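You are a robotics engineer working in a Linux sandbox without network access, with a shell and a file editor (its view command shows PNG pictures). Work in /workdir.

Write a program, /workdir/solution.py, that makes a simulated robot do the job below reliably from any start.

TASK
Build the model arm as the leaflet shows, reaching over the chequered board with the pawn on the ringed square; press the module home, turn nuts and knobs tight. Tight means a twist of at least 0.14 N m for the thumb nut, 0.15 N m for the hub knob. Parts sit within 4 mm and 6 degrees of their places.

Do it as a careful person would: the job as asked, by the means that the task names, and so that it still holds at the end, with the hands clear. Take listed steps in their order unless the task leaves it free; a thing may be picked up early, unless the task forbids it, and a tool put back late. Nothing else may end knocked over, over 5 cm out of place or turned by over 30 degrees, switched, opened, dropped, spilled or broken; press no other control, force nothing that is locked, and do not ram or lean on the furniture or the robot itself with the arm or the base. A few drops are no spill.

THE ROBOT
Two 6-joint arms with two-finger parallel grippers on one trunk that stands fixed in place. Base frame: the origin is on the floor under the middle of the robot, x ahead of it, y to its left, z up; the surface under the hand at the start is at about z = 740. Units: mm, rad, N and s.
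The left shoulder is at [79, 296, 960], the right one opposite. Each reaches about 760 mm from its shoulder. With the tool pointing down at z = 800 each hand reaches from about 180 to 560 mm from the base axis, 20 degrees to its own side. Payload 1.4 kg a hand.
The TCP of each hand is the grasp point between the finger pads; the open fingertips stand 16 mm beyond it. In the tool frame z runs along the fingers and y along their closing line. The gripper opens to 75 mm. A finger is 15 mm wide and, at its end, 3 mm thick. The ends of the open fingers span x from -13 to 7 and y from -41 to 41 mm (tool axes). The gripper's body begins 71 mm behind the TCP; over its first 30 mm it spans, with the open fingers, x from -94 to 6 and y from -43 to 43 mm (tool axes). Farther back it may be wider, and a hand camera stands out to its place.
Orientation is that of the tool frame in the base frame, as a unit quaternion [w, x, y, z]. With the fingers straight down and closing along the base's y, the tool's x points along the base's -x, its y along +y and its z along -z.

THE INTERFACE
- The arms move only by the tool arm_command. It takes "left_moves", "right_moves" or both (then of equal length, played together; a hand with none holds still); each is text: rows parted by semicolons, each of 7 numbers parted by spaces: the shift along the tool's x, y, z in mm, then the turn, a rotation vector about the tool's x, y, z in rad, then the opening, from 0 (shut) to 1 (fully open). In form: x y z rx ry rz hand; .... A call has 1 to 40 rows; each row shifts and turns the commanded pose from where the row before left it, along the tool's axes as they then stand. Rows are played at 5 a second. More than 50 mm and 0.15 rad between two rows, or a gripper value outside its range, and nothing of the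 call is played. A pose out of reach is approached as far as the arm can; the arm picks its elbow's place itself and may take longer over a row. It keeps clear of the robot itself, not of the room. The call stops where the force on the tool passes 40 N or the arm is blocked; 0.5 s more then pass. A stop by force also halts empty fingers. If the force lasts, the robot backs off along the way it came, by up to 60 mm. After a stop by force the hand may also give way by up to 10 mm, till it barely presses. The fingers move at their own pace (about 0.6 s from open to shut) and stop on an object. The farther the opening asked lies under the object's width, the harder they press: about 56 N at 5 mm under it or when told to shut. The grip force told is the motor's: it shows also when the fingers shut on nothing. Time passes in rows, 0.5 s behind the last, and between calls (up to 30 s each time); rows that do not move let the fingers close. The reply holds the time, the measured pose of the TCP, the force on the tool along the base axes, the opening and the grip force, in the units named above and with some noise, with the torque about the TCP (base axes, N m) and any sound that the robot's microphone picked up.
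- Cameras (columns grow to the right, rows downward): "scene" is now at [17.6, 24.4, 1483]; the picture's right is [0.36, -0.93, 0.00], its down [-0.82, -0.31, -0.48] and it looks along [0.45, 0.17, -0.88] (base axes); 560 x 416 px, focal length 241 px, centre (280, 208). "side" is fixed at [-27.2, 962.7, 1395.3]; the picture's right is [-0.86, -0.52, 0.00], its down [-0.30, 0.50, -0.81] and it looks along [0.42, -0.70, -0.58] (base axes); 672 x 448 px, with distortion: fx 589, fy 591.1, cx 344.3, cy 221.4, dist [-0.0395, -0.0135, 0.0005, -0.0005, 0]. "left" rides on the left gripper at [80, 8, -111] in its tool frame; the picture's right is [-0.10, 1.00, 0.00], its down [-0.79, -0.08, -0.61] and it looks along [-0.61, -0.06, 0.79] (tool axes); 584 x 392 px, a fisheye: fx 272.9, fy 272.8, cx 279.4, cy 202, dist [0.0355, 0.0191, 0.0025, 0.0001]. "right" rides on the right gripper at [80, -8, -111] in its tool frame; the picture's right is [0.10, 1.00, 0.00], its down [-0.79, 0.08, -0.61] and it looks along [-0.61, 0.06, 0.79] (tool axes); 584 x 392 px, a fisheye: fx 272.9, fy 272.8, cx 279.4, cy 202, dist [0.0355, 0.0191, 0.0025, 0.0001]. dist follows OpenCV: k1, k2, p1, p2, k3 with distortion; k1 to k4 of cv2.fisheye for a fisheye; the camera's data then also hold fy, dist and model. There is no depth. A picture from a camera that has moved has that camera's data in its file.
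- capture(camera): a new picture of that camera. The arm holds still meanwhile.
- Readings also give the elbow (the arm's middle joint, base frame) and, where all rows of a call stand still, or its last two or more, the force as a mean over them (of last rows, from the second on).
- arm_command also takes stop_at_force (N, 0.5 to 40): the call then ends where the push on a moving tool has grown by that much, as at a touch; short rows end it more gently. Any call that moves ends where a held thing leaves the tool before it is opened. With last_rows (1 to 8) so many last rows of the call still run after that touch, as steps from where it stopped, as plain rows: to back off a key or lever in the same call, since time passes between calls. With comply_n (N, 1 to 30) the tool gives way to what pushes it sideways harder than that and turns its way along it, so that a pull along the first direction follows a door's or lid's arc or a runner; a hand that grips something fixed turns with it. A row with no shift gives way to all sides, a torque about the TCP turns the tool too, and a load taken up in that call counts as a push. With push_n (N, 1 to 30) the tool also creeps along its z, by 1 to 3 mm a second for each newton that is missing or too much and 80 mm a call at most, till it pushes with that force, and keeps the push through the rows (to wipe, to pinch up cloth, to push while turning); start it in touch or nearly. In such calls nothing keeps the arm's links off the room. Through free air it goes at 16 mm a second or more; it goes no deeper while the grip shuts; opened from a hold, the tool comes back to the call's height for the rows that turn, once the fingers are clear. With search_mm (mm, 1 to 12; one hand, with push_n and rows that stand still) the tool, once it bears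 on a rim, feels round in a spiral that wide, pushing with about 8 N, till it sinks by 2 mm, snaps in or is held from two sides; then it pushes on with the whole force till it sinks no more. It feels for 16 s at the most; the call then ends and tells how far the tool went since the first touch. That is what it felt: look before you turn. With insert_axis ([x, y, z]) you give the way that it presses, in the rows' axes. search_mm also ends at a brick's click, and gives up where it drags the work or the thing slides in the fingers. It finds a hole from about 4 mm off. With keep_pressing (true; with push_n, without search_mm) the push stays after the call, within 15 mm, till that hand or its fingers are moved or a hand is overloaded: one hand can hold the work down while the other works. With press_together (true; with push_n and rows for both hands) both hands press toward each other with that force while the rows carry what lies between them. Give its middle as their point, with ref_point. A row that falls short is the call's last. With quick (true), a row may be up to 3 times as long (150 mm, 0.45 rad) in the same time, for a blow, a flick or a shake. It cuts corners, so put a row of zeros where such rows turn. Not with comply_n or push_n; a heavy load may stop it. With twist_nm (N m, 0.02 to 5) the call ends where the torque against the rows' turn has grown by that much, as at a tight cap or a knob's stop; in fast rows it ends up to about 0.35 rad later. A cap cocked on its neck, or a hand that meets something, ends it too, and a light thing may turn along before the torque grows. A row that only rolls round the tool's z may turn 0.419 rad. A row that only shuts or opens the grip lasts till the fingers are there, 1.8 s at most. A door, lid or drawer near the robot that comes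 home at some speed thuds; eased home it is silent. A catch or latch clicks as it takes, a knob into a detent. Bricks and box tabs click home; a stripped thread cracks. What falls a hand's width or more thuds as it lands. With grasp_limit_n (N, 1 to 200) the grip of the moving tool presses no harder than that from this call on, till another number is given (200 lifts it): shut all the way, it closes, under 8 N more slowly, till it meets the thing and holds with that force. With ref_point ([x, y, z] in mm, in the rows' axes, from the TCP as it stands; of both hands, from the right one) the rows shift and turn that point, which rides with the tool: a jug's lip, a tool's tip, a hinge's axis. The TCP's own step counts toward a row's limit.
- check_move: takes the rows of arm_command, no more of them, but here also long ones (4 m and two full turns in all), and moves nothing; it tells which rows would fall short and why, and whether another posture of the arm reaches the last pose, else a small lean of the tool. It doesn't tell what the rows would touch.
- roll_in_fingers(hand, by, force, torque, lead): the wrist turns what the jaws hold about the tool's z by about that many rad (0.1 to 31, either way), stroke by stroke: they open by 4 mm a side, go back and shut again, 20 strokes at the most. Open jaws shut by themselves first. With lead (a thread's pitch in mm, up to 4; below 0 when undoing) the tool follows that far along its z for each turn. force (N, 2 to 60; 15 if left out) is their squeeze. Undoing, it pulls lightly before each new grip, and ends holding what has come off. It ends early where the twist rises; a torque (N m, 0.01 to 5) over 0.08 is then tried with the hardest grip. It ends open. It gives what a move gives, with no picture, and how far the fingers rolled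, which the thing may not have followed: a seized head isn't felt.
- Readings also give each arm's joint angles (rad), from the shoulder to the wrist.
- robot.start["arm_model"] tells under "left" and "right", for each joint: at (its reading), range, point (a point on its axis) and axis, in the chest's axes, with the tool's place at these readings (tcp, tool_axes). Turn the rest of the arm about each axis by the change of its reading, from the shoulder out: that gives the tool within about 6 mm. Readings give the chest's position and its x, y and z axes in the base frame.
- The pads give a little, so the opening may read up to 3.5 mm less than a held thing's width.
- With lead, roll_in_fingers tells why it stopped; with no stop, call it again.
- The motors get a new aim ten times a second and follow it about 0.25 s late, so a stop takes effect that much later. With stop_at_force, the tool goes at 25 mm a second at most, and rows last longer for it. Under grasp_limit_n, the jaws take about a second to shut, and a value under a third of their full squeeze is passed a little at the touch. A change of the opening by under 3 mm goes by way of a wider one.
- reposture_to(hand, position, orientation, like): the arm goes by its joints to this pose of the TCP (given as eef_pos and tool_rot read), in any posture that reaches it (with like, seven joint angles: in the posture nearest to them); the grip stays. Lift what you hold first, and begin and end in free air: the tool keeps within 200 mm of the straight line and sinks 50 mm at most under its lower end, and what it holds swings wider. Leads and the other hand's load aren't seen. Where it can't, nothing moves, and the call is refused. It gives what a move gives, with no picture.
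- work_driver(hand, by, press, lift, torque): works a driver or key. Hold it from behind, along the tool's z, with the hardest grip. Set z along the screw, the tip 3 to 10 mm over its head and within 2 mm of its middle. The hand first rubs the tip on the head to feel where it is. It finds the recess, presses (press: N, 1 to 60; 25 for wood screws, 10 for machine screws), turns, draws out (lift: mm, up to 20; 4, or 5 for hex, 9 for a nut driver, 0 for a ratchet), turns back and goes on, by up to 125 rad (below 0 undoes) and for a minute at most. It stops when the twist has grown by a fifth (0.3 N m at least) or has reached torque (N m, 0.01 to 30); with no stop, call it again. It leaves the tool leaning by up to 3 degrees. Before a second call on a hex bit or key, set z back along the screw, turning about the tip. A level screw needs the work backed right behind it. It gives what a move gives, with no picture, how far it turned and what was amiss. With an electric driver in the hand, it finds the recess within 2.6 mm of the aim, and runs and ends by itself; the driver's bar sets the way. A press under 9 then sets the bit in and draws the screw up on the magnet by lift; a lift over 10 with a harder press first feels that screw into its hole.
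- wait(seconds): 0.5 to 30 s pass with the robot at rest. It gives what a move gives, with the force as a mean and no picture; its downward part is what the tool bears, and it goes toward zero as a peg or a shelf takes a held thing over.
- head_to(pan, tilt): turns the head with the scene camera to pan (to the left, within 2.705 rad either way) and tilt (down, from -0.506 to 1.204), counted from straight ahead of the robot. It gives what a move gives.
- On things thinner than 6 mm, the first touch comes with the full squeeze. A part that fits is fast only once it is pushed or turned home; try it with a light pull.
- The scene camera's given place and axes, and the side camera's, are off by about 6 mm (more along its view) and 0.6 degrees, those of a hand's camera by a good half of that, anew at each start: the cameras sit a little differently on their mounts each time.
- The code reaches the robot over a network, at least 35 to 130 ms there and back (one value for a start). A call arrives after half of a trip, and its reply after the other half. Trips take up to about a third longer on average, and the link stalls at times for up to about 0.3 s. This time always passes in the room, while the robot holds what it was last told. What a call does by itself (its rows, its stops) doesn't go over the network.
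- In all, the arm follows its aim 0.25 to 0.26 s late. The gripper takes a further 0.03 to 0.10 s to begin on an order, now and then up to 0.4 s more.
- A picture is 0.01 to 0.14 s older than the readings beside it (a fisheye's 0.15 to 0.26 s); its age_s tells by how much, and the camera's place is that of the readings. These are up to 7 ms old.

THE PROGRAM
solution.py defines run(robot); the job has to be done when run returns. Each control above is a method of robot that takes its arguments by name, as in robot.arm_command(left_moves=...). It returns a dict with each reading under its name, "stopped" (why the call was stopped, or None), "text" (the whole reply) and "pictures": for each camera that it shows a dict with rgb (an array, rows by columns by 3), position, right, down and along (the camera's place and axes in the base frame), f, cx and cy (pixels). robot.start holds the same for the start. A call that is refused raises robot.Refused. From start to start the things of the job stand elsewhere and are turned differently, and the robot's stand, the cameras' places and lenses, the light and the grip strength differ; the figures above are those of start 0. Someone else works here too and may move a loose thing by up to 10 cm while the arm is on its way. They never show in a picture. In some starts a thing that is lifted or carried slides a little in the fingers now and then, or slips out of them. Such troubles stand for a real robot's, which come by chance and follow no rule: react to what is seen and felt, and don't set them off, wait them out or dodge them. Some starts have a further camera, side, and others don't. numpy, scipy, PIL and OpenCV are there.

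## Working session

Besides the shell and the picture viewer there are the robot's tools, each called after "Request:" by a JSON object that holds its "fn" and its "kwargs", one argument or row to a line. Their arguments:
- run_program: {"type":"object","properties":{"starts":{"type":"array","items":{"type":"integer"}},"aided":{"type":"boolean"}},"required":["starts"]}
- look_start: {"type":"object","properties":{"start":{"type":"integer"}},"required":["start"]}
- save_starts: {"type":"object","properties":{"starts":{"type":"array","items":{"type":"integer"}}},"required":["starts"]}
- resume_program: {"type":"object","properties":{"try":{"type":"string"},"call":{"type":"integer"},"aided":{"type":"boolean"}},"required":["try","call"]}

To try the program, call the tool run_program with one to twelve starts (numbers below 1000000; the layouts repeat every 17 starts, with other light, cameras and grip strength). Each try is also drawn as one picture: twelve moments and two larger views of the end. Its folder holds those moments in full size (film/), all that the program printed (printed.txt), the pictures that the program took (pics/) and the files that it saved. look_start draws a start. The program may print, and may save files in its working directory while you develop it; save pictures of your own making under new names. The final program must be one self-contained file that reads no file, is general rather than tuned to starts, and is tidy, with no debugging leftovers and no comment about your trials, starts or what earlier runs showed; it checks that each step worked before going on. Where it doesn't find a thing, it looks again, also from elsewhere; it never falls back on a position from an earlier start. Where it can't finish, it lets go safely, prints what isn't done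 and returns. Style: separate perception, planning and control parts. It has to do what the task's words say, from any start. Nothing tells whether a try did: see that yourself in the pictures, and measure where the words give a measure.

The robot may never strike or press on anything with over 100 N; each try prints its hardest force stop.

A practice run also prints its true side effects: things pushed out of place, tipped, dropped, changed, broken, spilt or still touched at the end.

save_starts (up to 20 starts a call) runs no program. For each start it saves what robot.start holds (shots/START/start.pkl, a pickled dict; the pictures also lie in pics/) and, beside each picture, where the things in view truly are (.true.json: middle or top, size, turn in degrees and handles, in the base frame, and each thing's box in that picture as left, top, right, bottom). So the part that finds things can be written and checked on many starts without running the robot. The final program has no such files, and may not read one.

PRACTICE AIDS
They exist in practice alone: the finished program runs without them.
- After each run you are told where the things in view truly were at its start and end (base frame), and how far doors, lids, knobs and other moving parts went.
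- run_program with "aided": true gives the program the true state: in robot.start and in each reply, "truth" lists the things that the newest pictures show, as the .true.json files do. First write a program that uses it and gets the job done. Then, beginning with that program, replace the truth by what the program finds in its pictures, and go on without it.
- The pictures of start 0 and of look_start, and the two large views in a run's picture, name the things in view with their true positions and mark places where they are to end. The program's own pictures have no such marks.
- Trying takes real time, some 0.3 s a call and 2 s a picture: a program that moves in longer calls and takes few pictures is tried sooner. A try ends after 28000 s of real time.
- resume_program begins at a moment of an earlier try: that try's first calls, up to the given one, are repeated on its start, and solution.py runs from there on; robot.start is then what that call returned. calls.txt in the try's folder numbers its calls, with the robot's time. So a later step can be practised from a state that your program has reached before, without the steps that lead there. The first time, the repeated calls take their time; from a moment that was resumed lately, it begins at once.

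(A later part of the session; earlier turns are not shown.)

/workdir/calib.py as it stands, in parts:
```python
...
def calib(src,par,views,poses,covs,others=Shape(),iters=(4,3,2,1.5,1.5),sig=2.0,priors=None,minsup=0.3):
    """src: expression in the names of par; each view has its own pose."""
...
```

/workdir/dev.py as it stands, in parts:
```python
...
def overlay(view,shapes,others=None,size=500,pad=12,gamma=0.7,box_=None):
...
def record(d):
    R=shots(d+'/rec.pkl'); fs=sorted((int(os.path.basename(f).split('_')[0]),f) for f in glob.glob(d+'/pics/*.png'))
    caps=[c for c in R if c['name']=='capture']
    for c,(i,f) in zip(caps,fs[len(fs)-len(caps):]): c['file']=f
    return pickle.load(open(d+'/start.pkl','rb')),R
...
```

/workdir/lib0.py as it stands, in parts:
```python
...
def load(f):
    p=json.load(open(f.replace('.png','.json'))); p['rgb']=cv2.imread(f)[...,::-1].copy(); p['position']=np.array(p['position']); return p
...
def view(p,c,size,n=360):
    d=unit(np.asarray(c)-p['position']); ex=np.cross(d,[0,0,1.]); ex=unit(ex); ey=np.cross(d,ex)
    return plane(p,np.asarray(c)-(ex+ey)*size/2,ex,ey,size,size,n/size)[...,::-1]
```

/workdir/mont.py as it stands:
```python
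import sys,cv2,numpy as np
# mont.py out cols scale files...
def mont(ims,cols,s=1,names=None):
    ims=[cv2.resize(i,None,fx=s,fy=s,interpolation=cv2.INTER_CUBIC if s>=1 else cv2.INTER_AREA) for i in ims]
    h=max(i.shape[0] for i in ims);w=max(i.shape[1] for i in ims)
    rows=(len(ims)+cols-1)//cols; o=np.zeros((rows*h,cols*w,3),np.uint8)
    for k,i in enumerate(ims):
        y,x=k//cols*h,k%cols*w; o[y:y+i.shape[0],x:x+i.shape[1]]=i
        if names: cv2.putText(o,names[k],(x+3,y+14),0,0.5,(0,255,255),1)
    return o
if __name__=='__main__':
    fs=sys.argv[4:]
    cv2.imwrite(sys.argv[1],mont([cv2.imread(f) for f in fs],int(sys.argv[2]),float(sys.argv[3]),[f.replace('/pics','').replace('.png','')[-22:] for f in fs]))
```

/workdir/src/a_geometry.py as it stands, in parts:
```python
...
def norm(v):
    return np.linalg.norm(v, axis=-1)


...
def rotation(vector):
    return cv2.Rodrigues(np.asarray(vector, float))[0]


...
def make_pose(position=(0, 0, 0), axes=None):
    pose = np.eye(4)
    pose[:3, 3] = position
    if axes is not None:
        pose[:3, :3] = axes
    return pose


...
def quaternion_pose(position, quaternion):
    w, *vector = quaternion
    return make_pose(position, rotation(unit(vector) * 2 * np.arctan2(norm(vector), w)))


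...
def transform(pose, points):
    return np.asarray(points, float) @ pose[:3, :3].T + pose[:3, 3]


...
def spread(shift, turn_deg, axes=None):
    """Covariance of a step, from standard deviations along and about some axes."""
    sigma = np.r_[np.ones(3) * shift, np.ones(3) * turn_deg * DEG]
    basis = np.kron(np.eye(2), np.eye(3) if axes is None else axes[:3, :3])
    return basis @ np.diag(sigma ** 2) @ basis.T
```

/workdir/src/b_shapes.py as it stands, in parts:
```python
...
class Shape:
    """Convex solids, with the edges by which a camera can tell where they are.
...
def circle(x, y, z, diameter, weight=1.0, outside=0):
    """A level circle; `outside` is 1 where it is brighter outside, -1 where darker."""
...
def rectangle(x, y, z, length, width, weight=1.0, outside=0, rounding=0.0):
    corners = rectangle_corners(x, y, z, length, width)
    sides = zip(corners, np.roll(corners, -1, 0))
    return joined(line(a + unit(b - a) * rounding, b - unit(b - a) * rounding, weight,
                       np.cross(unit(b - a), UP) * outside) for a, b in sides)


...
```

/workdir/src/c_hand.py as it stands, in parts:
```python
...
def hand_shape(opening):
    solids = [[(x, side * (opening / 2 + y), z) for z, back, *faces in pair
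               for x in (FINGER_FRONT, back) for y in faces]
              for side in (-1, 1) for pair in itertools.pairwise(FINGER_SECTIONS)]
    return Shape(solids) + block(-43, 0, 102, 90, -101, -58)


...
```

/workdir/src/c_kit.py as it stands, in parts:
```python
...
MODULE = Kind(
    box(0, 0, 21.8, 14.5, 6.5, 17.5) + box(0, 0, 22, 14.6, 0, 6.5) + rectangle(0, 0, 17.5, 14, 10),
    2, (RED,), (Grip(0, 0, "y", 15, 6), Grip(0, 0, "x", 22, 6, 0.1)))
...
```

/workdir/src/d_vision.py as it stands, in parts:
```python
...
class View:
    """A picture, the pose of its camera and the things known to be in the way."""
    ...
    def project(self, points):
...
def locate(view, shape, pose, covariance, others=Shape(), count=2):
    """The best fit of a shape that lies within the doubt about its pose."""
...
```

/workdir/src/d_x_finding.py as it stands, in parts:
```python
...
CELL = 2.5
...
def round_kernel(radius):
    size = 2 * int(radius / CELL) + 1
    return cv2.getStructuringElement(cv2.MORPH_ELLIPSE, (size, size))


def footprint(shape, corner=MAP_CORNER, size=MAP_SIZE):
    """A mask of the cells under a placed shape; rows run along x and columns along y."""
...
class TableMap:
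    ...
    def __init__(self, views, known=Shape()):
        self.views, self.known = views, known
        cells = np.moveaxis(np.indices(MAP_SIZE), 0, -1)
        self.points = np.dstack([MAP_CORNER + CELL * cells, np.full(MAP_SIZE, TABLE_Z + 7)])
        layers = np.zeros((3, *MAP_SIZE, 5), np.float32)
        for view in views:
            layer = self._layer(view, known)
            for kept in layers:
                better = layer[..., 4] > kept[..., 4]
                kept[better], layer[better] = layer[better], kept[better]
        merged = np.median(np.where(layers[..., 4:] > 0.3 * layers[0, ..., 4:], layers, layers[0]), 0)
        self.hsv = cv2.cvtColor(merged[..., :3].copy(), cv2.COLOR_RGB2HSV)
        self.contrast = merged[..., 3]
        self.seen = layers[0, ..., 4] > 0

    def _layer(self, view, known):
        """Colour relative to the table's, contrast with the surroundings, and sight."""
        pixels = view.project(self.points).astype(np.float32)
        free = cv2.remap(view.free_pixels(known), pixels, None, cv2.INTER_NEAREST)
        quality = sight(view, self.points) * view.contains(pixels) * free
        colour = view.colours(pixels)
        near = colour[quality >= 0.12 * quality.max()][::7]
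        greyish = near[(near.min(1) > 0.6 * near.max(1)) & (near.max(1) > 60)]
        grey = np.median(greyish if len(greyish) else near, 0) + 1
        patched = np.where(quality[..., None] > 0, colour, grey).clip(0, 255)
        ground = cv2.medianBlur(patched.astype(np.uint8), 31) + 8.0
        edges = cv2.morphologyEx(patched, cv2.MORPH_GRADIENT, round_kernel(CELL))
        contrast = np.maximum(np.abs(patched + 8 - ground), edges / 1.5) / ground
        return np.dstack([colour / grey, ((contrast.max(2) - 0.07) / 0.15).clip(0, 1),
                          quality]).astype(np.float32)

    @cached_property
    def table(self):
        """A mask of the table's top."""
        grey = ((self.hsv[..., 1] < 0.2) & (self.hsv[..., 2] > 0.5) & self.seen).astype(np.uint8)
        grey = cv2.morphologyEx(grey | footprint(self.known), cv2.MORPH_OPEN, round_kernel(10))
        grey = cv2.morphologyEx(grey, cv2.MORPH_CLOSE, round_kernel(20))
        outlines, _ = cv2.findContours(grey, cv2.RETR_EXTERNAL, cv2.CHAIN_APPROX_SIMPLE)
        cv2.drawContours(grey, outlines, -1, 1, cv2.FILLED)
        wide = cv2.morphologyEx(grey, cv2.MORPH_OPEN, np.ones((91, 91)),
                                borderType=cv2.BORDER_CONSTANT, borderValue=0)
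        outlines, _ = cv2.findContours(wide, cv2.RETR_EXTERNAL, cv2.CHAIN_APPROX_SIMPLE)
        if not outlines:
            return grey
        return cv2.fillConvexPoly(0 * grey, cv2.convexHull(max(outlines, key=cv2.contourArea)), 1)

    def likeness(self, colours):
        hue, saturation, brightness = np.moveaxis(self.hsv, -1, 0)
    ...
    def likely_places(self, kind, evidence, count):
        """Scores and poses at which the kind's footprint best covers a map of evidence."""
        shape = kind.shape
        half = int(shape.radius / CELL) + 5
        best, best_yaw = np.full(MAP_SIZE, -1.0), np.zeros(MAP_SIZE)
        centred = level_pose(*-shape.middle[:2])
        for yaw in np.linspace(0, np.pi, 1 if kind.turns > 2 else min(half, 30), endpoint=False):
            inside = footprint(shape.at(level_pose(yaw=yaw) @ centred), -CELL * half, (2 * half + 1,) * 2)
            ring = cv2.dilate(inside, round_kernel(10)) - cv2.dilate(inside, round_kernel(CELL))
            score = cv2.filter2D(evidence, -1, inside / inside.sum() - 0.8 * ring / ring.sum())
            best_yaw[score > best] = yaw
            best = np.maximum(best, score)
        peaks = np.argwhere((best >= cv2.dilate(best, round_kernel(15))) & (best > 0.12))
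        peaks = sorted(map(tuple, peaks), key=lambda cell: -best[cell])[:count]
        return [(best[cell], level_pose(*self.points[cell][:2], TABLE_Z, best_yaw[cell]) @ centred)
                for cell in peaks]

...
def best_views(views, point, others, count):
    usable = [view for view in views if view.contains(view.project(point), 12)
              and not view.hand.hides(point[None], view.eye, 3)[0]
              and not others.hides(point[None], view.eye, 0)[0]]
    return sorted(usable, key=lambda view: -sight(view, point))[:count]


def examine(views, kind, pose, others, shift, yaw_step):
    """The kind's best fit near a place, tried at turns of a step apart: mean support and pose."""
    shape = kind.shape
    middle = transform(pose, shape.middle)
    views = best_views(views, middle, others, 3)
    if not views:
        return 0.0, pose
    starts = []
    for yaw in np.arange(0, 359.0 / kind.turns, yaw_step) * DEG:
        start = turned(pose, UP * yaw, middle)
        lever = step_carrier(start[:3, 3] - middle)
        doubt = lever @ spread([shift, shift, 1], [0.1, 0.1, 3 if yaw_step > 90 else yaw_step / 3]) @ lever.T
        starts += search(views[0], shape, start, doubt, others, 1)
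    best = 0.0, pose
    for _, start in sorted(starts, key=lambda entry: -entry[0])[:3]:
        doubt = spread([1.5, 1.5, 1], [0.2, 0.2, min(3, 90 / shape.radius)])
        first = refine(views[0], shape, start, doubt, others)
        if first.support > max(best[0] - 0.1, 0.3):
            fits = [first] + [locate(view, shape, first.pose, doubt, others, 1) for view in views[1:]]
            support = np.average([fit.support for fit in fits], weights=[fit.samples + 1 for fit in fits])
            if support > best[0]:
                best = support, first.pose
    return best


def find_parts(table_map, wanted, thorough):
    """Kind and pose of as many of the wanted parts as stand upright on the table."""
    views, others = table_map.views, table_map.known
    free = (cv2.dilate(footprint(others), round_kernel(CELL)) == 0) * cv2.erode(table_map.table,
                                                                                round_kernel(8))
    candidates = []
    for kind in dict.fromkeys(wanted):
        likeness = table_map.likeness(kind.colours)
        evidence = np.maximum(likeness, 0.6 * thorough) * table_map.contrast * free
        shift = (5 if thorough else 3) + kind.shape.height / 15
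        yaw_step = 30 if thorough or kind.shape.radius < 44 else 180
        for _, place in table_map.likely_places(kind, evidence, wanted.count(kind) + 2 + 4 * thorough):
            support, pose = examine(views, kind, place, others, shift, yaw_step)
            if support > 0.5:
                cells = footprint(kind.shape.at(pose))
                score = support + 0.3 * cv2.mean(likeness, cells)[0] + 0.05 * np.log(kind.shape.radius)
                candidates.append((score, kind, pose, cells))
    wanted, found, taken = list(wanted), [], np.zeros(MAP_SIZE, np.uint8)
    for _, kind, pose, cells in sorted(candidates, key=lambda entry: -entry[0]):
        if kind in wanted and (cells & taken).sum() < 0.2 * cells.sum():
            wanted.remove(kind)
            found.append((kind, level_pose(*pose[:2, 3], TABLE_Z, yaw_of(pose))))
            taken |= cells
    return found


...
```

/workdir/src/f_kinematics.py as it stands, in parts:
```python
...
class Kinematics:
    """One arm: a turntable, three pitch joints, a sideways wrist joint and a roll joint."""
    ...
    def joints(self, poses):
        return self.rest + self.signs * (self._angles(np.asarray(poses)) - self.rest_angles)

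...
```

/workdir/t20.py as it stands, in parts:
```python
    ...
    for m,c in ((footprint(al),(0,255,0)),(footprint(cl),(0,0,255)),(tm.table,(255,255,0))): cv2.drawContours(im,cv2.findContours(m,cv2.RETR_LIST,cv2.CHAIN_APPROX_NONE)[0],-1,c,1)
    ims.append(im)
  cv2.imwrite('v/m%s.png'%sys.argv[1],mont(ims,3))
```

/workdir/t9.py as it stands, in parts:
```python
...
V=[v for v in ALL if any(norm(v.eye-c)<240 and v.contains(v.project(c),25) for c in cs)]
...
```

View /workdir/v/a.png

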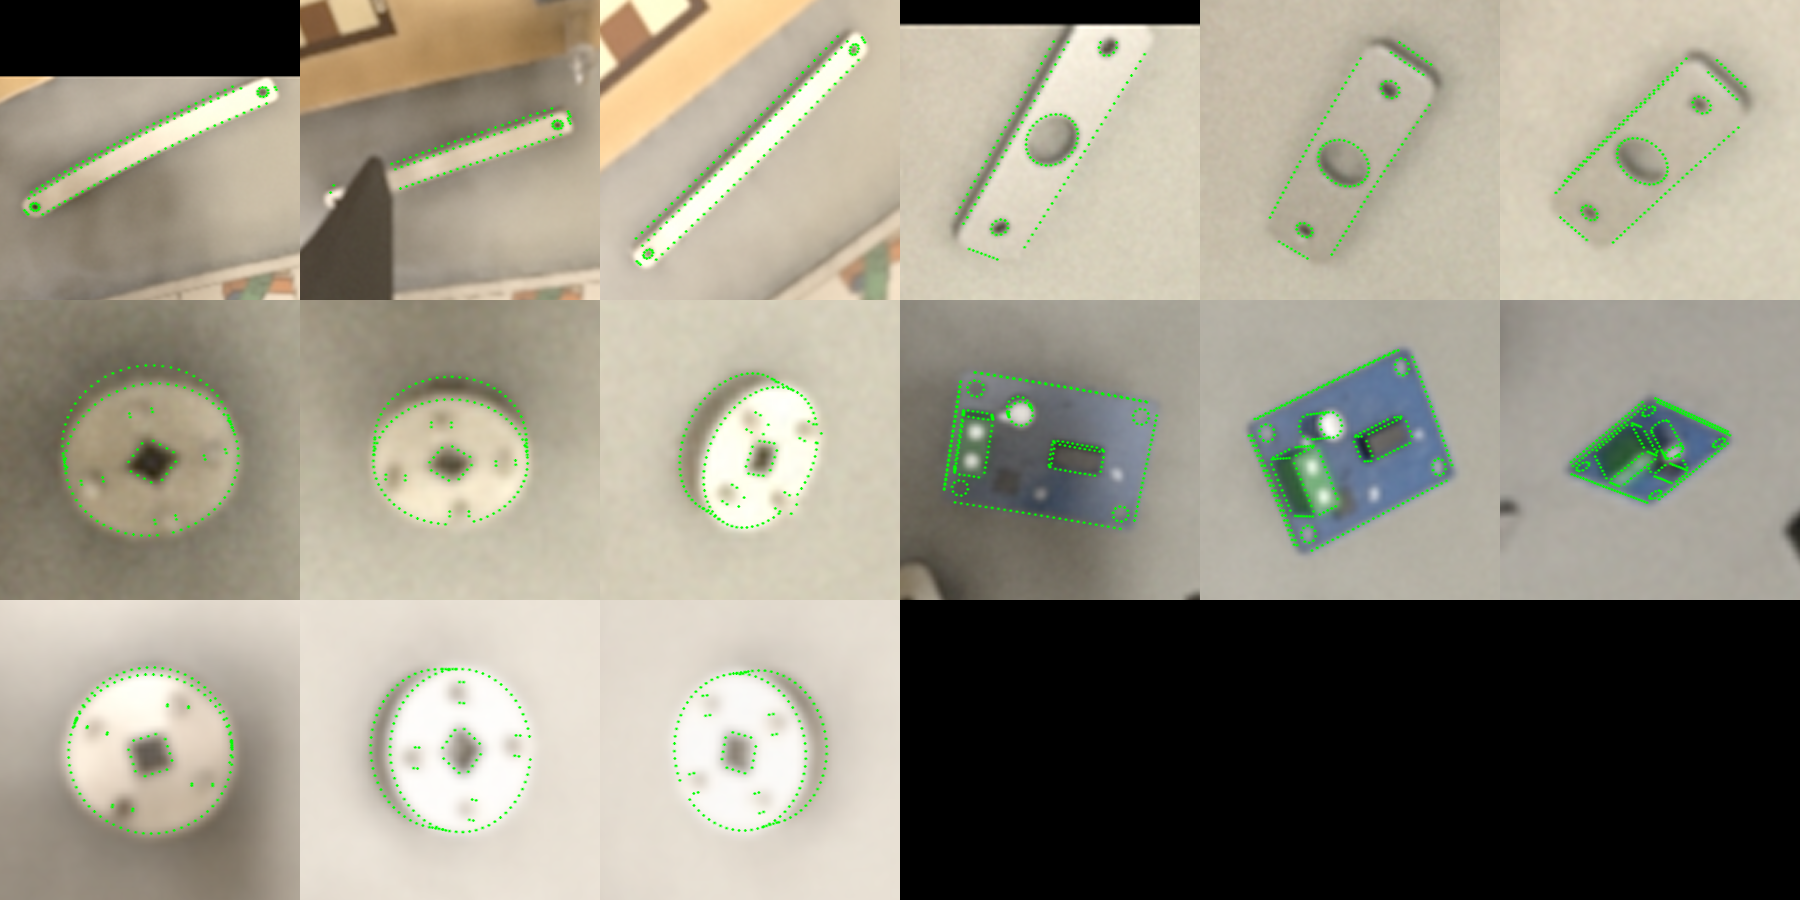

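```bash
cd /workdir; python3 - <<'E'
s=open('src/d_x_finding.py').read()
a=s.index('        patched = np.where'); b=s.index('    @cached_property\n    def table')
s=s[:a]+'''        detail = cv2.remap(view.detail, pixels, None, cv2.INTER_LINEAR) * (quality > 0)
        detail = cv2.morphologyEx(detail, cv2.MORPH_CLOSE, round_kernel(10))
        return np.dstack([colour / grey, detail / 255, quality]).astype(np.float32)

'''+s[b:]
s=s.replace("contrast with the surroundings","amount of detail").replace(".contrast",".detail").replace("round_kernel(8))","round_kernel(15))")
s=s.replace("wanted.count(kind) + 2 + 4 * thorough","wanted.count(kind) + 3 + 4 * thorough")
s=s.replace('''    for _, start in sorted(starts, key=lambda entry: -entry[0])[:3]:
''','''    for _, start in sorted(starts, key=lambda entry: -entry[0])[:3]:
''')
open('src/d_x_finding.py','w').write(s)
s=open('src/d_vision.py').read()
s=s.replace('''    @cached_property
    def edge_maps''','''    @cached_property
    def detail(self):
        """How clearly (0 to 255) each pixel lies at something sharper than a shadow."""
        fine = norm(cv2.GaussianBlur(self.image, (0, 0), 1) - cv2.GaussianBlur(self.image, (0, 0), 2))
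        noise = 0.15 + np.percentile(fine[20:300, 60:-60], 35)
        return (255 * (cv2.dilate(fine, np.ones((2, 2))) / (2.5 * noise) - 1).clip(0, 1)).astype(np.uint8)

    @cached_property
    def edge_maps''')
open('src/d_vision.py','w').write(s)
s=open('t20.py').read()
s=s.replace("    ims.append(im)","    im[...,2]=np.maximum(im[...,2],(255*tm.detail*(footprint(al)==0)).astype(np.uint8)); ims.append(im)")
open('t20.py','w').write(s)
E
python3 t20.py 0 1 2 3 4 5 > /tmp/a.txt & python3 t20.py 6 7 8 9 10 11 > /tmp/b.txt; wait; cat /tmp/a.txt /tmp/b.txt; python3 mont.py v/a.png 1 1 v/m0.png v/m6.png
```

```text
0 board [-4.  2.  0.] found 17 20 1.6+19.0s 
1 board [13. -2.  0.] found 15 20 1.4+19.7s BAD servo horn [2. 7.] [ELBOW_SERVO 0.63 c0.74 vs  0.00 c0.00]
2 board [-1. -3.  0.] found 18 20 1.1+17.6s BAD push rod [78.  9.] [PUSH_ROD 0.52 c0.96 vs  0.00 c0.00]
3 board [ -0. -12.   0.] found 18 20 1.5+21.5s BAD servo horn [4. 3.] BAD push rod [253.  83.] [ELBOW_SERVO 0.73 c0.67 vs SHOULDER_SERVO 0.73 c0.36][PUSH_ROD 0.51 c1.00 vs  0.00 c0.00][MODULE 0.63 c0.46 vs  0.00 c0.00]
4 board [ 8.  0. -0.] found 18 20 1.3+17.3s BAD clamp bar [4. 1.] 
5 board [9. 3. 0.] found 19 20 1.2+13.5s BAD clamp bar [4. 0.] BAD push rod [6. 0.] [MODULE 0.65 c0.63 vs  0.00 c0.00]
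6 board [-9.  5.  0.] found 17 20 1.5+19.1s 
7 board [-3. -2.  0.] found 16 18 1.5+21.8s BAD servo horn [999   0] BAD servo horn [999   0] BAD push rod [253.   0.] [ELBOW_SERVO 0.77 c0.72 vs SHOULDER_SERVO 0.76 c0.37][PUSH_ROD 0.58 c0.94 vs  0.00 c0.00]
8 board [11. -5. -0.] found 17 20 1.4+16.4s 
9 board [10.  2. -1.] found 16 20 1.5+21.7s BAD model pawn [5. 0.] BAD shoulder servo [8. 0.] BAD clamp bar [12.  0.] BAD push rod [260.  82.] [PUSH_ROD 0.52 c1.00 vs  0.00 c0.00][MODULE 0.64 c0.63 vs  0.00 c0.00][THUMB_NUT 0.72 c0.30 vs HORN 0.40 c0.77]
10 board [ -3. -14.  -0.] found 18 20 2.2+23.2s 
11 board [ 1. -2.  0.] found 17 20 1.6+17.0s BAD servo horn [2. 9.] [SHOULDER_SERVO 0.64 c0.78 vs BATTERY 0.41 c0.89][MODULE 0.53 c0.59 vs  0.00 c0.00]
```

View /workdir/v/a.png

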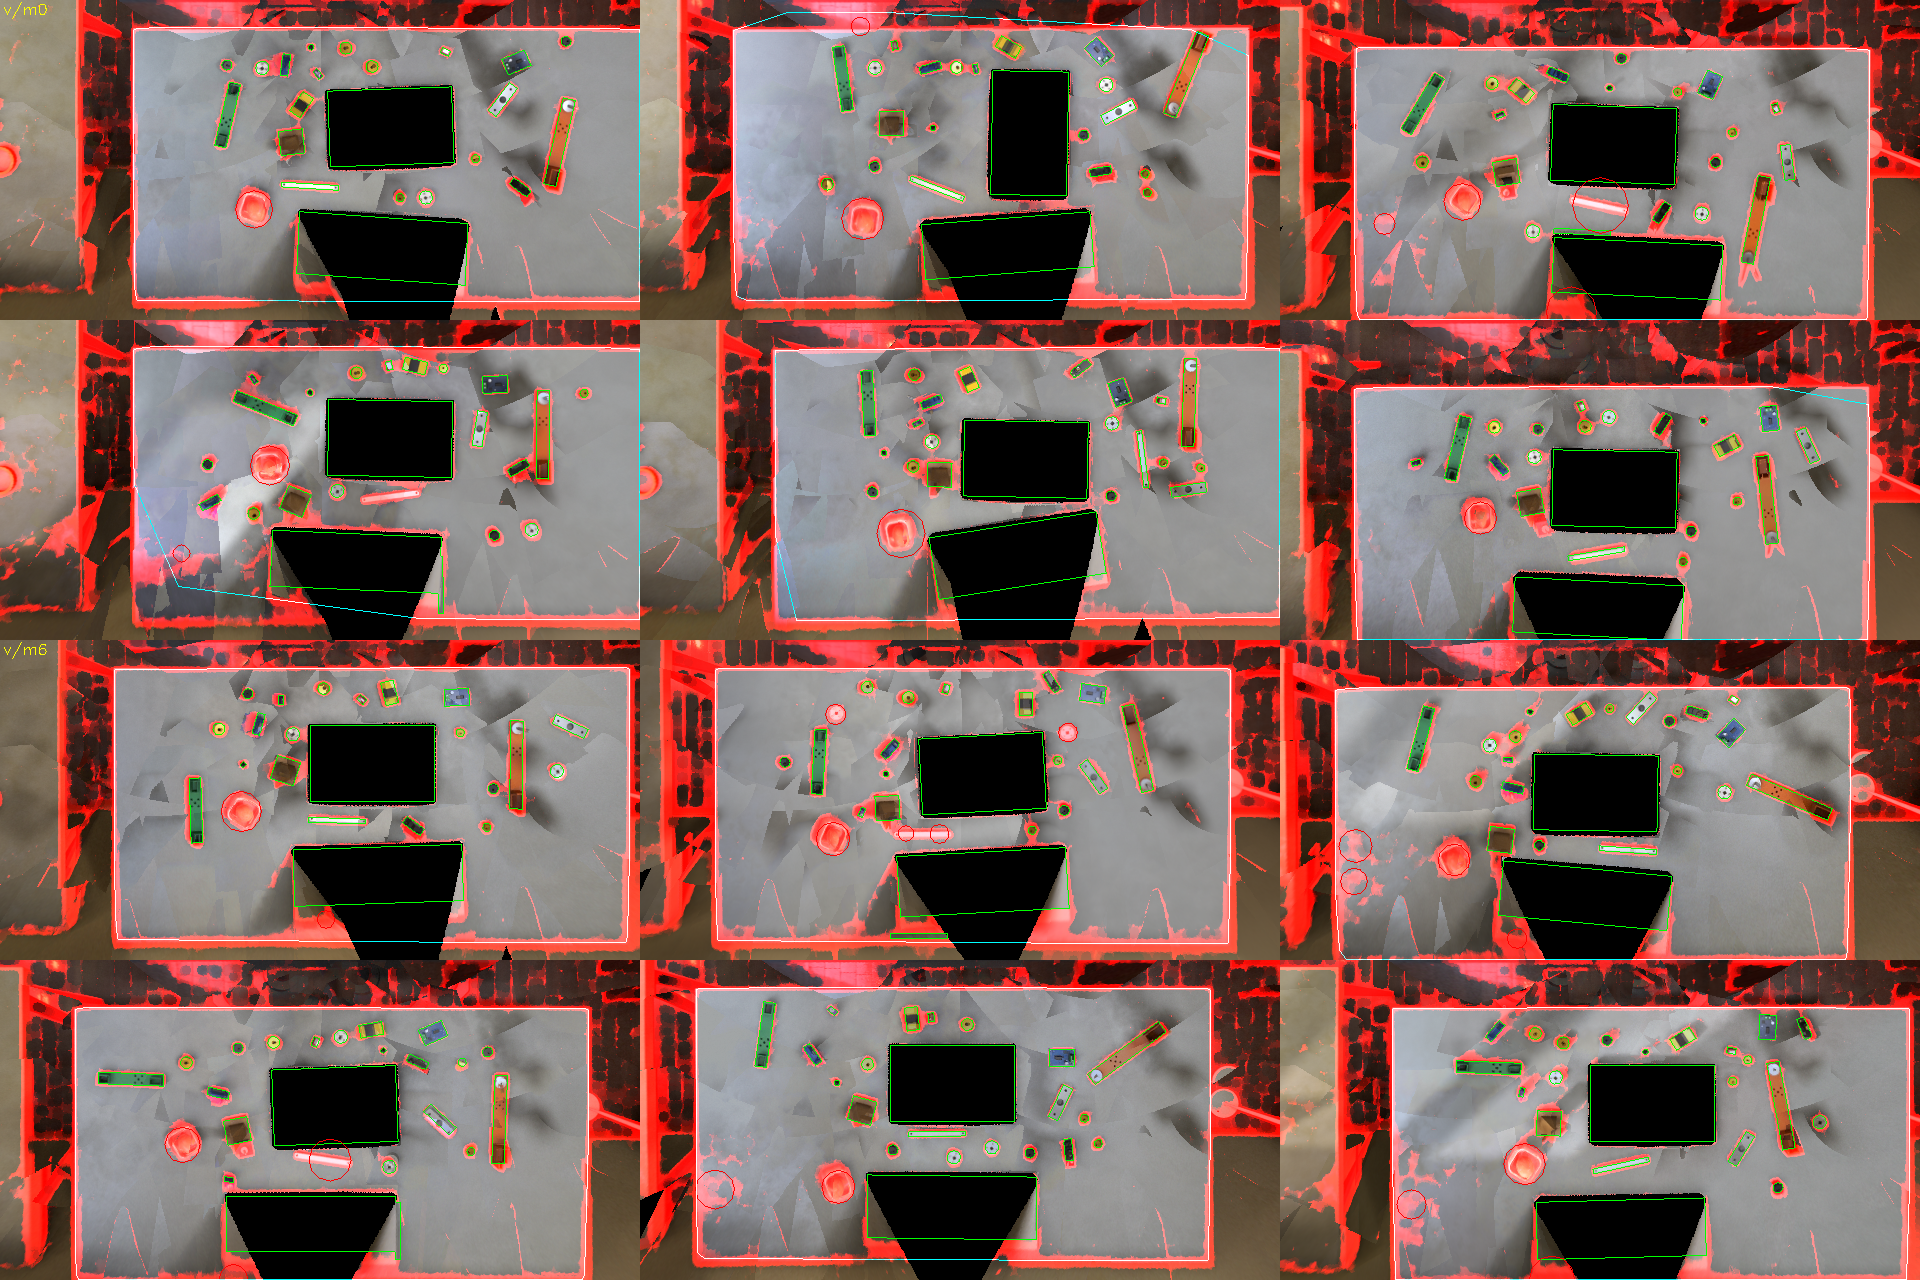

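```bash
cd /workdir; python3 - <<'E'
s=open('src/d_x_finding.py').read()
s=s.replace("detail = cv2.morphologyEx(detail, cv2.MORPH_CLOSE, round_kernel(10))","detail = cv2.erode(cv2.dilate(detail, round_kernel(7.5)), round_kernel(10))")
s=s.replace("self.detail = merged[..., 3]","self.detail = merged[..., 3] * (layers[0, ..., 4] > 0.12)")
s=s.replace("half = int(shape.radius / CELL) + 5","half = int(shape.radius / CELL) + 7").replace("ring = cv2.dilate(inside, round_kernel(10))","ring = cv2.dilate(inside, round_kernel(15))")
s=s.replace("if support > 0.5:\n                cells","if support > 0.52:\n                cells")
open('src/d_x_finding.py','w').write(s)
E
python3 t20.py 0 1 2 3 4 5 > /tmp/a.txt & python3 t20.py 6 7 8 9 10 11 > /tmp/b.txt; wait; cat /tmp/a.txt /tmp/b.txt; python3 mont.py v/a.png 1 1 v/m0.png v/m6.png
```

```text
0 board [-4.  2.  0.] found 20 20 1.2+9.2s [ELBOW_SERVO 0.70 c0.76 vs SHOULDER_SERVO 0.70 c0.28]
1 board [13. -2.  0.] found 19 20 1.1+14.5s [ELBOW_SERVO 0.63 c0.74 vs DRIVER_BOARD 0.34 c0.41]
2 board [-1. -3.  0.] found 20 20 1.0+9.7s 
3 board [ -0. -12.   0.] found 19 20 1.0+14.0s [ELBOW_SERVO 0.73 c0.67 vs SHOULDER_SERVO 0.73 c0.35][MODULE 0.62 c0.46 vs  0.00 c0.00]
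4 board [ 8.  0. -0.] found 20 20 1.0+9.7s BAD clamp bar [4. 1.] [SHOULDER_SERVO 0.65 c0.65 vs BATTERY 0.38 c0.37]
5 board [9. 3. 0.] found 20 20 1.3+10.3s BAD clamp bar [4. 0.] [MODULE 0.65 c0.63 vs  0.00 c0.00]
6 board [-9.  5.  0.] found 19 20 1.5+17.4s 
7 board [-3. -2.  0.] found 20 20 1.0+9.6s BAD servo horn [ 1. 13.] [ELBOW_SERVO 0.77 c0.71 vs SHOULDER_SERVO 0.77 c0.37]
8 board [11. -5. -0.] found 20 20 1.1+10.2s 
9 board [10.  2. -1.] found 19 20 1.5+14.8s BAD model pawn [5. 0.] BAD shoulder servo [8. 0.] BAD clamp bar [11.  0.] [MODULE 0.61 c0.62 vs  0.00 c0.00][THUMB_NUT 0.63 c0.30 vs  0.00 c0.00]
10 board [ -3. -14.  -0.] found 19 20 1.2+14.1s 
11 board [ 1. -2.  0.] found 19 20 1.6+14.1s BAD servo horn [ 2. 10.] [SHOULDER_SERVO 0.64 c0.78 vs BATTERY 0.41 c0.89][MODULE 0.53 c0.64 vs  0.00 c0.00]
```

```bash
cd /workdir; cat > t23.py <<'E'
from t20 import *
ims=[]
for n in (0,2,3,5,7,11):
    out,B=pickle.load(open('v/survey%d.pkl'%n,'rb')); V=[]; F=pickle.load(open('v/found%d.pkl'%n,'rb'))[2]
    for p,C,T in out: v=View(p,C); v.hand=hand_shape(75).at(T); V.append(v)
    P=dict(F)['MODULE']; k=MODULE
    for v in best_views(V,transform(P,k.shape.middle),Shape(),4):
        f=locate(v,k.shape,P,spread([2,2,1],[.2,.2,3]),count=4); c=v.project(transform(f.pose,k.shape.middle)); ims.append(overlay(v,[Shape(edges=k.shape.edges[::3]).at(f.pose) if 0 else circle(0,0,0,.1).at(f.pose)],size=230,box_=(*c,26)))
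cv2.imwrite('v/a.png',mont(ims,8))
E
python3 t23.py; cat t9.py | head -60
```

```text
from calib import *
st=pickle.load(open('runs/005_start0/start.pkl','rb')); S=shots('runs/005_start0/shots.pkl'); VV=pickle.load(open('v/views0.pkl','rb'))
ALL=[]
for i,p in enumerate(S):
    v=View(p,VV[i][1]); v.hand=hand_shape(75).at(VV[i][2]); ALL.append(v)
T0=level_pose(446,176,740,-88*DEG)
src='box(0,0,309.4,189.4,0,17.5,0.5)+chequer(67,-11,18.1,18)+pocket(px,py,pl,pw,pt,18,ph)+joined(cylinder(sx,py+k*33,sd,18,sh)+pin(sx,py+k*33,ud,sh,uh) for k in(-1,1))+pocket(tx,ty,tl,tw,tt,18,th)+joined(cylinder(dx+a,dy+b,dd,18,dh)+pin(dx+a,dy+b,de,dh,dt) for a,b in four(ea,eb))'
par=dict(px=-100.4,py=47.3,pl=43.3,pw=23.3,pt=2.6,ph=37.8,sx=-90.3,sd=11.6,sh=53.5,ud=5,uh=74,tx=-42,ty=-45,tl=33.5,tw=59.5,tt=2.5,th=25,dx=-110.3,dy=-53,dd=7.5,dh=22,de=3.8,dt=33,ea=26,eb=16)
cs=[transform(T0,c) for c in [(-110,-53,25),(-42,-45,25),(-95,47,45)]]
V=[v for v in ALL if any(norm(v.eye-c)<240 and v.contains(v.project(c),25) for c in cs)]
print(len(V))
sh,P,par,sup=calib(src,par,V,[T0]*len(V),[spread([1,1,.5],[.2,.2,.3])]*len(V),iters=(4,3,3,2,2,1.5,1.5))
ims=[]
for c in cs:
    o=[i for i in np.argsort([norm(v.eye-c) for v in V]) if V[i].contains(V[i].project(c),40)][:2]
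    for i in o:
        u=V[i].project(c); ims.append(overlay(V[i],[sh.at(P[i])],size=560,box_=(*u,273*48/norm(V[i].eye-c))))
cv2.imwrite('v/a.png',mont(ims,3))
```

View /workdir/v/a.png

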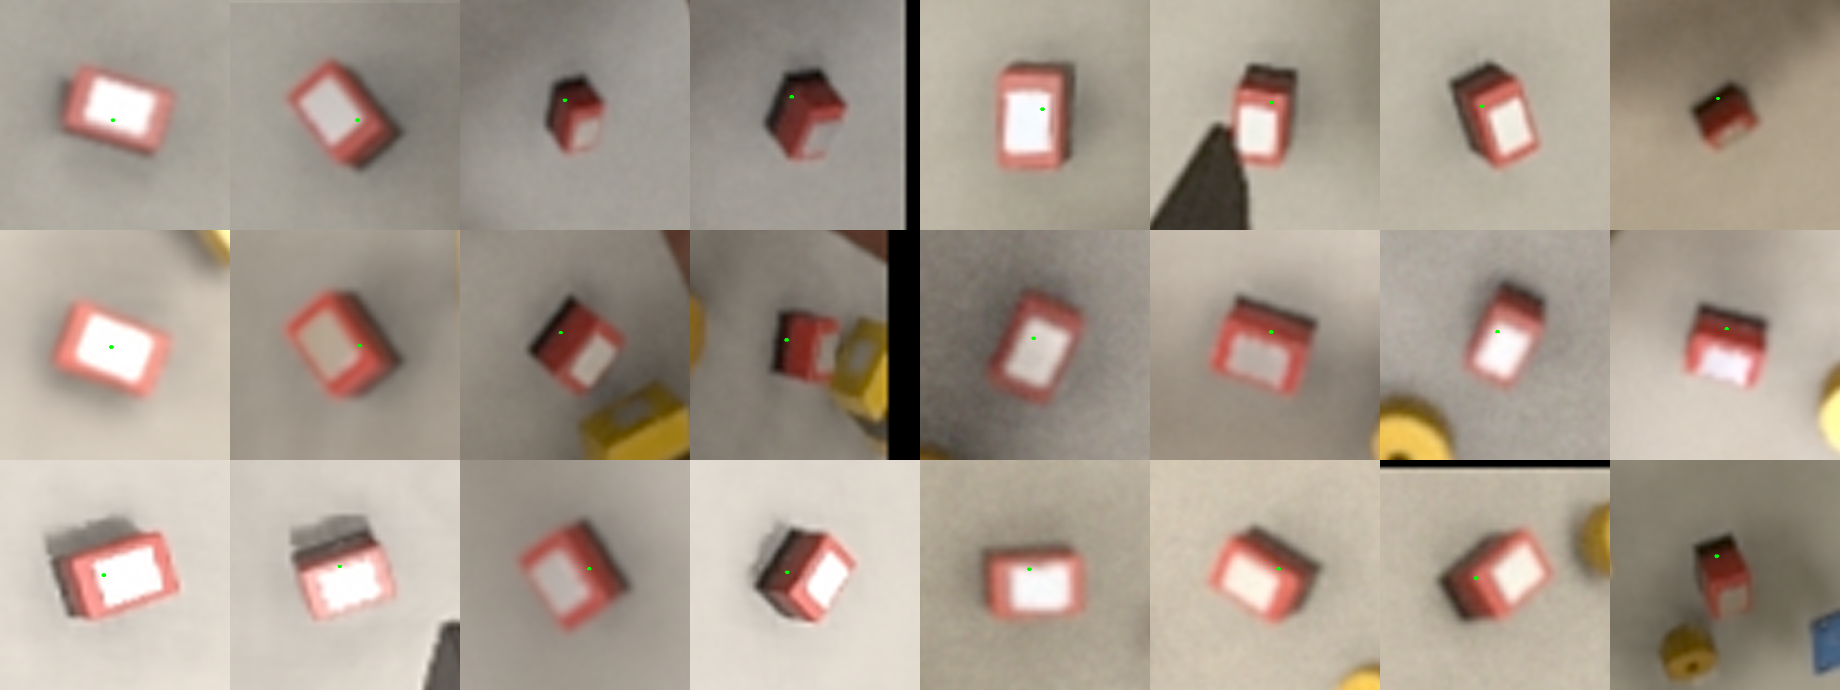

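```bash
cd /workdir; cat calib.py; cat > t24.py <<'E'
from calib import *
VV=[];PP=[]
for n in (0,1,2,3,4,5,6,7,8,10):
    out,B=pickle.load(open('v/survey%d.pkl'%n,'rb')); V=[]; F=pickle.load(open('v/found%d.pkl'%n,'rb'))[2]
    for p,C,T in out: v=View(p,C); v.hand=hand_shape(75).at(T); V.append(v)
    P=dict(F)['MODULE']; k=MODULE
    for v in best_views(V,transform(P,k.shape.middle),Shape(),3):
        f=locate(v,k.shape,P,spread([2,2,1],[.2,.2,3]),count=4); VV.append(v); PP.append(f.pose)
src='box(0,0,l,w,m,h)+box(0,0,l2,w2,0,m)+rectangle(0,0,h,a,b,outside=-1)'
sh,P,par,sup=calib(src,dict(l=21.8,w=14.5,m=6.5,h=17.5,l2=22,w2=14.6,a=14,b=10),VV,PP,[spread([1.5,1.5,.7],[.2,.2,3])]*len(VV),iters=(3,3,2,2,1.5,1.5,1.5))
E
python3 t24.py
```

```text
from dev import *
import re
from scipy.spatial import cKDTree
def calib(src,par,views,poses,covs,others=Shape(),iters=(4,3,2,1.5,1.5),sig=2.0,priors=None,minsup=0.3):
    """src: expression in the names of par; each view has its own pose."""
    names=list(par); x=np.array([par[k] for k in names],float); x0=x.copy(); poses=list(poses); priors=priors or list(poses)
    mk=lambda x,w=75: eval(src,{**globals(),'w':w,**dict(zip(names,x))})
    for reach in iters:
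        made={w:(mk(x,w),[mk(x+1e-4*e,w) for e in np.eye(len(x))]) for w in set(getattr(v,'w',75) for v in views)}
        H=np.eye(len(x))/sig**2; g=H@(x0-x); sup=[]
        for i,v in enumerate(views):
            sh,pert=made[getattr(v,'w',75)]
            o=others[i] if isinstance(others,list) else others
            f=refine(v,sh,priors[i],covs[i],o,start=poses[i],reaches=(reach,)); poses[i]=T=f.pose; sup.append(f.support)
            if f.support<minsup and reach<3: continue
            local,n,pl,cl,w=match_edges(v,sh,T,o,reach)
            if not len(local): continue
            eye=transform(inverse(T),v.eye); E=sh.edges_from(eye)[:,:3]; idx=cKDTree(E).query(local)[1]
            P=transform(T,local); err=pl-(v.project(P)*n).sum(1); r=np.einsum('nij,nj->ni',v.pixel_rates(P),n)
            A=np.c_[r,np.cross(P-T[:3,3],r)]; Bm=np.zeros((len(P),len(x)))
            for k,s in enumerate(pert):
                E2=s.edges_from(eye)[:,:3]
                if len(E2)==len(E): Bm[:,k]=(((E2-E)[idx]/1e-4)@T[:3,:3].T*r).sum(1)
            tr=w*cl/(1+(err/(0.4*reach))**2)**1.5/EDGE_SIGMA**2
            K=np.linalg.inv(covs[i]); AA=A.T@(A*tr[:,None])+K; AB=A.T@(Bm*tr[:,None])
            H+=Bm.T@(Bm*tr[:,None])-AB.T@np.linalg.solve(AA,AB); g+=Bm.T@(tr*err)-AB.T@np.linalg.solve(AA,A.T@(tr*err)+K@step_between(T,priors[i]))
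        x=x+np.linalg.solve(H,g)
    sd=np.sqrt(np.diag(np.linalg.inv(H)))
    print(' '.join('%s=%.2f(%.2f)'%a for a in zip(names,x,sd)),'| support',np.round(np.percentile(sup,[0,50,100]),2))
    return mk(x),poses,dict(zip(names,x)),sup
l=22.31(0.06) w=14.16(0.06) m=-0.02(0.16) h=18.03(0.17) l2=22.35(0.11) w2=14.37(0.10) a=14.30(0.09) b=10.36(0.08) | support [0.49 0.77 0.88]
```

```bash
cd /workdir; python3 - <<'E'
s=open('src/c_kit.py').read()
s=s.replace("box(0, 0, 21.8, 14.5, 6.5, 17.5) + box(0, 0, 22, 14.6, 0, 6.5) + rectangle(0, 0, 17.5, 14, 10)","box(0, 0, 22.2, 14.2, 0, 18) + rectangle(0, 0, 18, 14.3, 10.3, outside=-1)")
open('src/c_kit.py','w').write(s)
E
cat > t25.py <<'E'
from dev import *
np.set_printoptions(precision=1)
for n in (0,3,5,8):
    st,R=record('runs/006_start%d'%n)
    for s in SIDES:
        K=Kinematics(st['arm_model'][s],make_pose(st['chest position'])); C=quaternion_pose(st[s+'_eef_pos'],st[s+'_tool_rot']); D=[];X=[];F=[]
        for c in R:
            if c['tag'] not in('scene','survey'): break
            if s+'_moves' in c['kw']:
                for r in c['kw'][s+'_moves'].split(';'):
                    r=np.array(r.split(),float); C=C@make_pose(r[:3],rotation(r[3:6]))
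                q=np.array(c['reply'][s+'_joint angles'])[MOVING_JOINTS]; D.append(1e3*(q-K.joints(C))); X.append(np.array(c['reply'][s+'_eef_pos'])-C[:3,3]); F.append(np.r_[c['reply'][s+'_force'],100*np.array(c['reply'][s+'_torque'])])
        print(n,s,np.mean(D,0),np.std(D,0),np.mean(X,0),np.std(X,0),np.mean(F,0),np.std(F,0))
print(K.rest,K.limits.T,K.points,K.lengths); print(R[3]['reply']['text'])
E
python3 t25.py
```

```text
0 left [ 2.5 -1.6  7.9 -5.6 -1.4  1.7] [ 3.6  8.5 13.7  7.8  1.8  2.9] [-0.7 -0.8 -0.8] [1.4 1.5 1.6] [-0.1 -0.4 -0.1  0.5 -0.8  0.4] [4.2 1.5 1.6 2.  4.4 3. ]
0 right [ 2.4  2.  -6.7  6.2  0.8  2.7] [2.4 6.6 6.6 3.9 2.5 3.7] [-0.   0.4  1.1] [1.4 0.9 2. ] [ 0.5 -0.3 -0.1 -0.5  0.9 -0.2] [1.9 0.9 0.6 2.1 2.4 1.6]
3 left [ 1.1  1.2 -0.5 -0.8  0.5 -0.1] [ 2.6  9.7 15.6  6.3  2.9  2.6] [-0.2 -0.2 -0.3] [2.1 0.9 1.6] [-0.7 -0.  -0.3  0.1 -0.9 -0.5] [1.1 0.9 0.9 2.8 2.5 2.6]
3 right [-0.6 -4.2  8.7 -4.5 -1.   0.2] [ 2.1 10.3 15.1  9.   2.1  2.3] [-1.1  0.   0.1] [1.2 0.6 2. ] [-0.7 -0.4 -0.3 -0.4 -1.7  0.2] [2.5 1.3 1.1 1.9 2.7 1.9]
5 left [ 1.2  1.3 -6.7  6.  -0.2  1.2] [ 2.   5.6 12.3 10.2  2.5  2.7] [-0.3 -0.3  0.8] [1.2 0.9 2. ] [ 0.3  0.1  0.1 -0.3  0.5  0.4] [1.7 1.3 1.1 2.2 2.9 2.3]
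5 right [ 0.8 -0.3 -1.4  1.7 -0.4  1.5] [2.3 5.4 8.3 7.2 2.5 2.6] [-0.5  0.4  0.2] [0.7 0.8 1.3] [-0.5  0.2 -0.1 -0.9 -0.5 -0.4] [1.4 0.8 0.8 2.2 2.2 2.1]
8 left [ 1.9 -3.7  9.4 -8.1 -0.5  0.5] [ 4.3  9.4 11.4  6.8  1.5  2.6] [-0.2 -0.4 -0.8] [1.5 1.7 2.4] [-0.4 -0.2 -0.3  0.4 -0.9  0.6] [2.6 1.6 1.  2.1 2.6 2.6]
8 right [ 1.3 -4.4  6.2 -3.5 -1.5  1.3] [ 2.7  8.5 14.3  8.6  1.4  3.3] [-0.6  0.4  0.3] [1.5 1.1 1.6] [-0.7  0.2 -0.2  0.5 -0.9  1.3] [2.3 1.2 0.7 2.3 2.1 2. ]
[0.5 0.2 1.7 1.3 1.6 0.5] [[-2.6 -1.5  0.3 -1.5  0.  -2.1]
 [ 3.   2.1  3.1  1.5  3.1  2.1]] [[  59.9 -300.1  919.1]
 [  77.5 -290.6  960. ]
 [ 122.3 -266.6 1219.1]
 [ 344.3 -147.3 1209.8]
 [ 379.5 -128.5 1136. ]
 [ 344.8 -146.9 1100.5]] [264.  252.2  74. ]
t: 7.5
left_eef_pos: [298.5, 466.4, 931.2]
left_tool_rot: [-0.08, -0.3, 0.95, -0.024]
left_force: [1.0, 0.1, 0.6]
left_mean force: [-0.05, -0.33, 0.05]
left_torque: [0.02, -0.03, 0.02]
left_gripper_width: 74.9
left_grip_force: 0.0
left_joint angles: [-0.609, 0.408, 0.0, 1.567, 1.332, 1.571, 0.002]
left_elbow: [163.2, 370.8, 1201.9]
right_eef_pos: [298.2, -465.6, 931.2]
right_tool_rot: [-0.079, 0.301, 0.95, 0.025]
right_force: [-0.3, 0.5, 0.1]
right_mean force: [-0.9, 0.73, -0.33]
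right_torque: [-0.01, 0.02, 0.0]
right_gripper_width: 74.9
right_grip_force: 0.1
right_joint angles: [-0.609, 0.407, 0.0, 1.571, 1.33, 1.569, 0.005]
right_elbow: [162.1, -371.0, 1203.1]
left joints allow a turn about the tool's z of: [2.094, -2.094]
right joints allow a turn about the tool's z of: [2.094, -2.094]
chest position: [-0.1, -0.1, 960.0]
chest axes: [[1.0, 0.0, 0.0], [0.0, 1.0, 0.0], [0.0, 0.0, 1.0]]
head pan, tilt: [0.101, 0.951]
```

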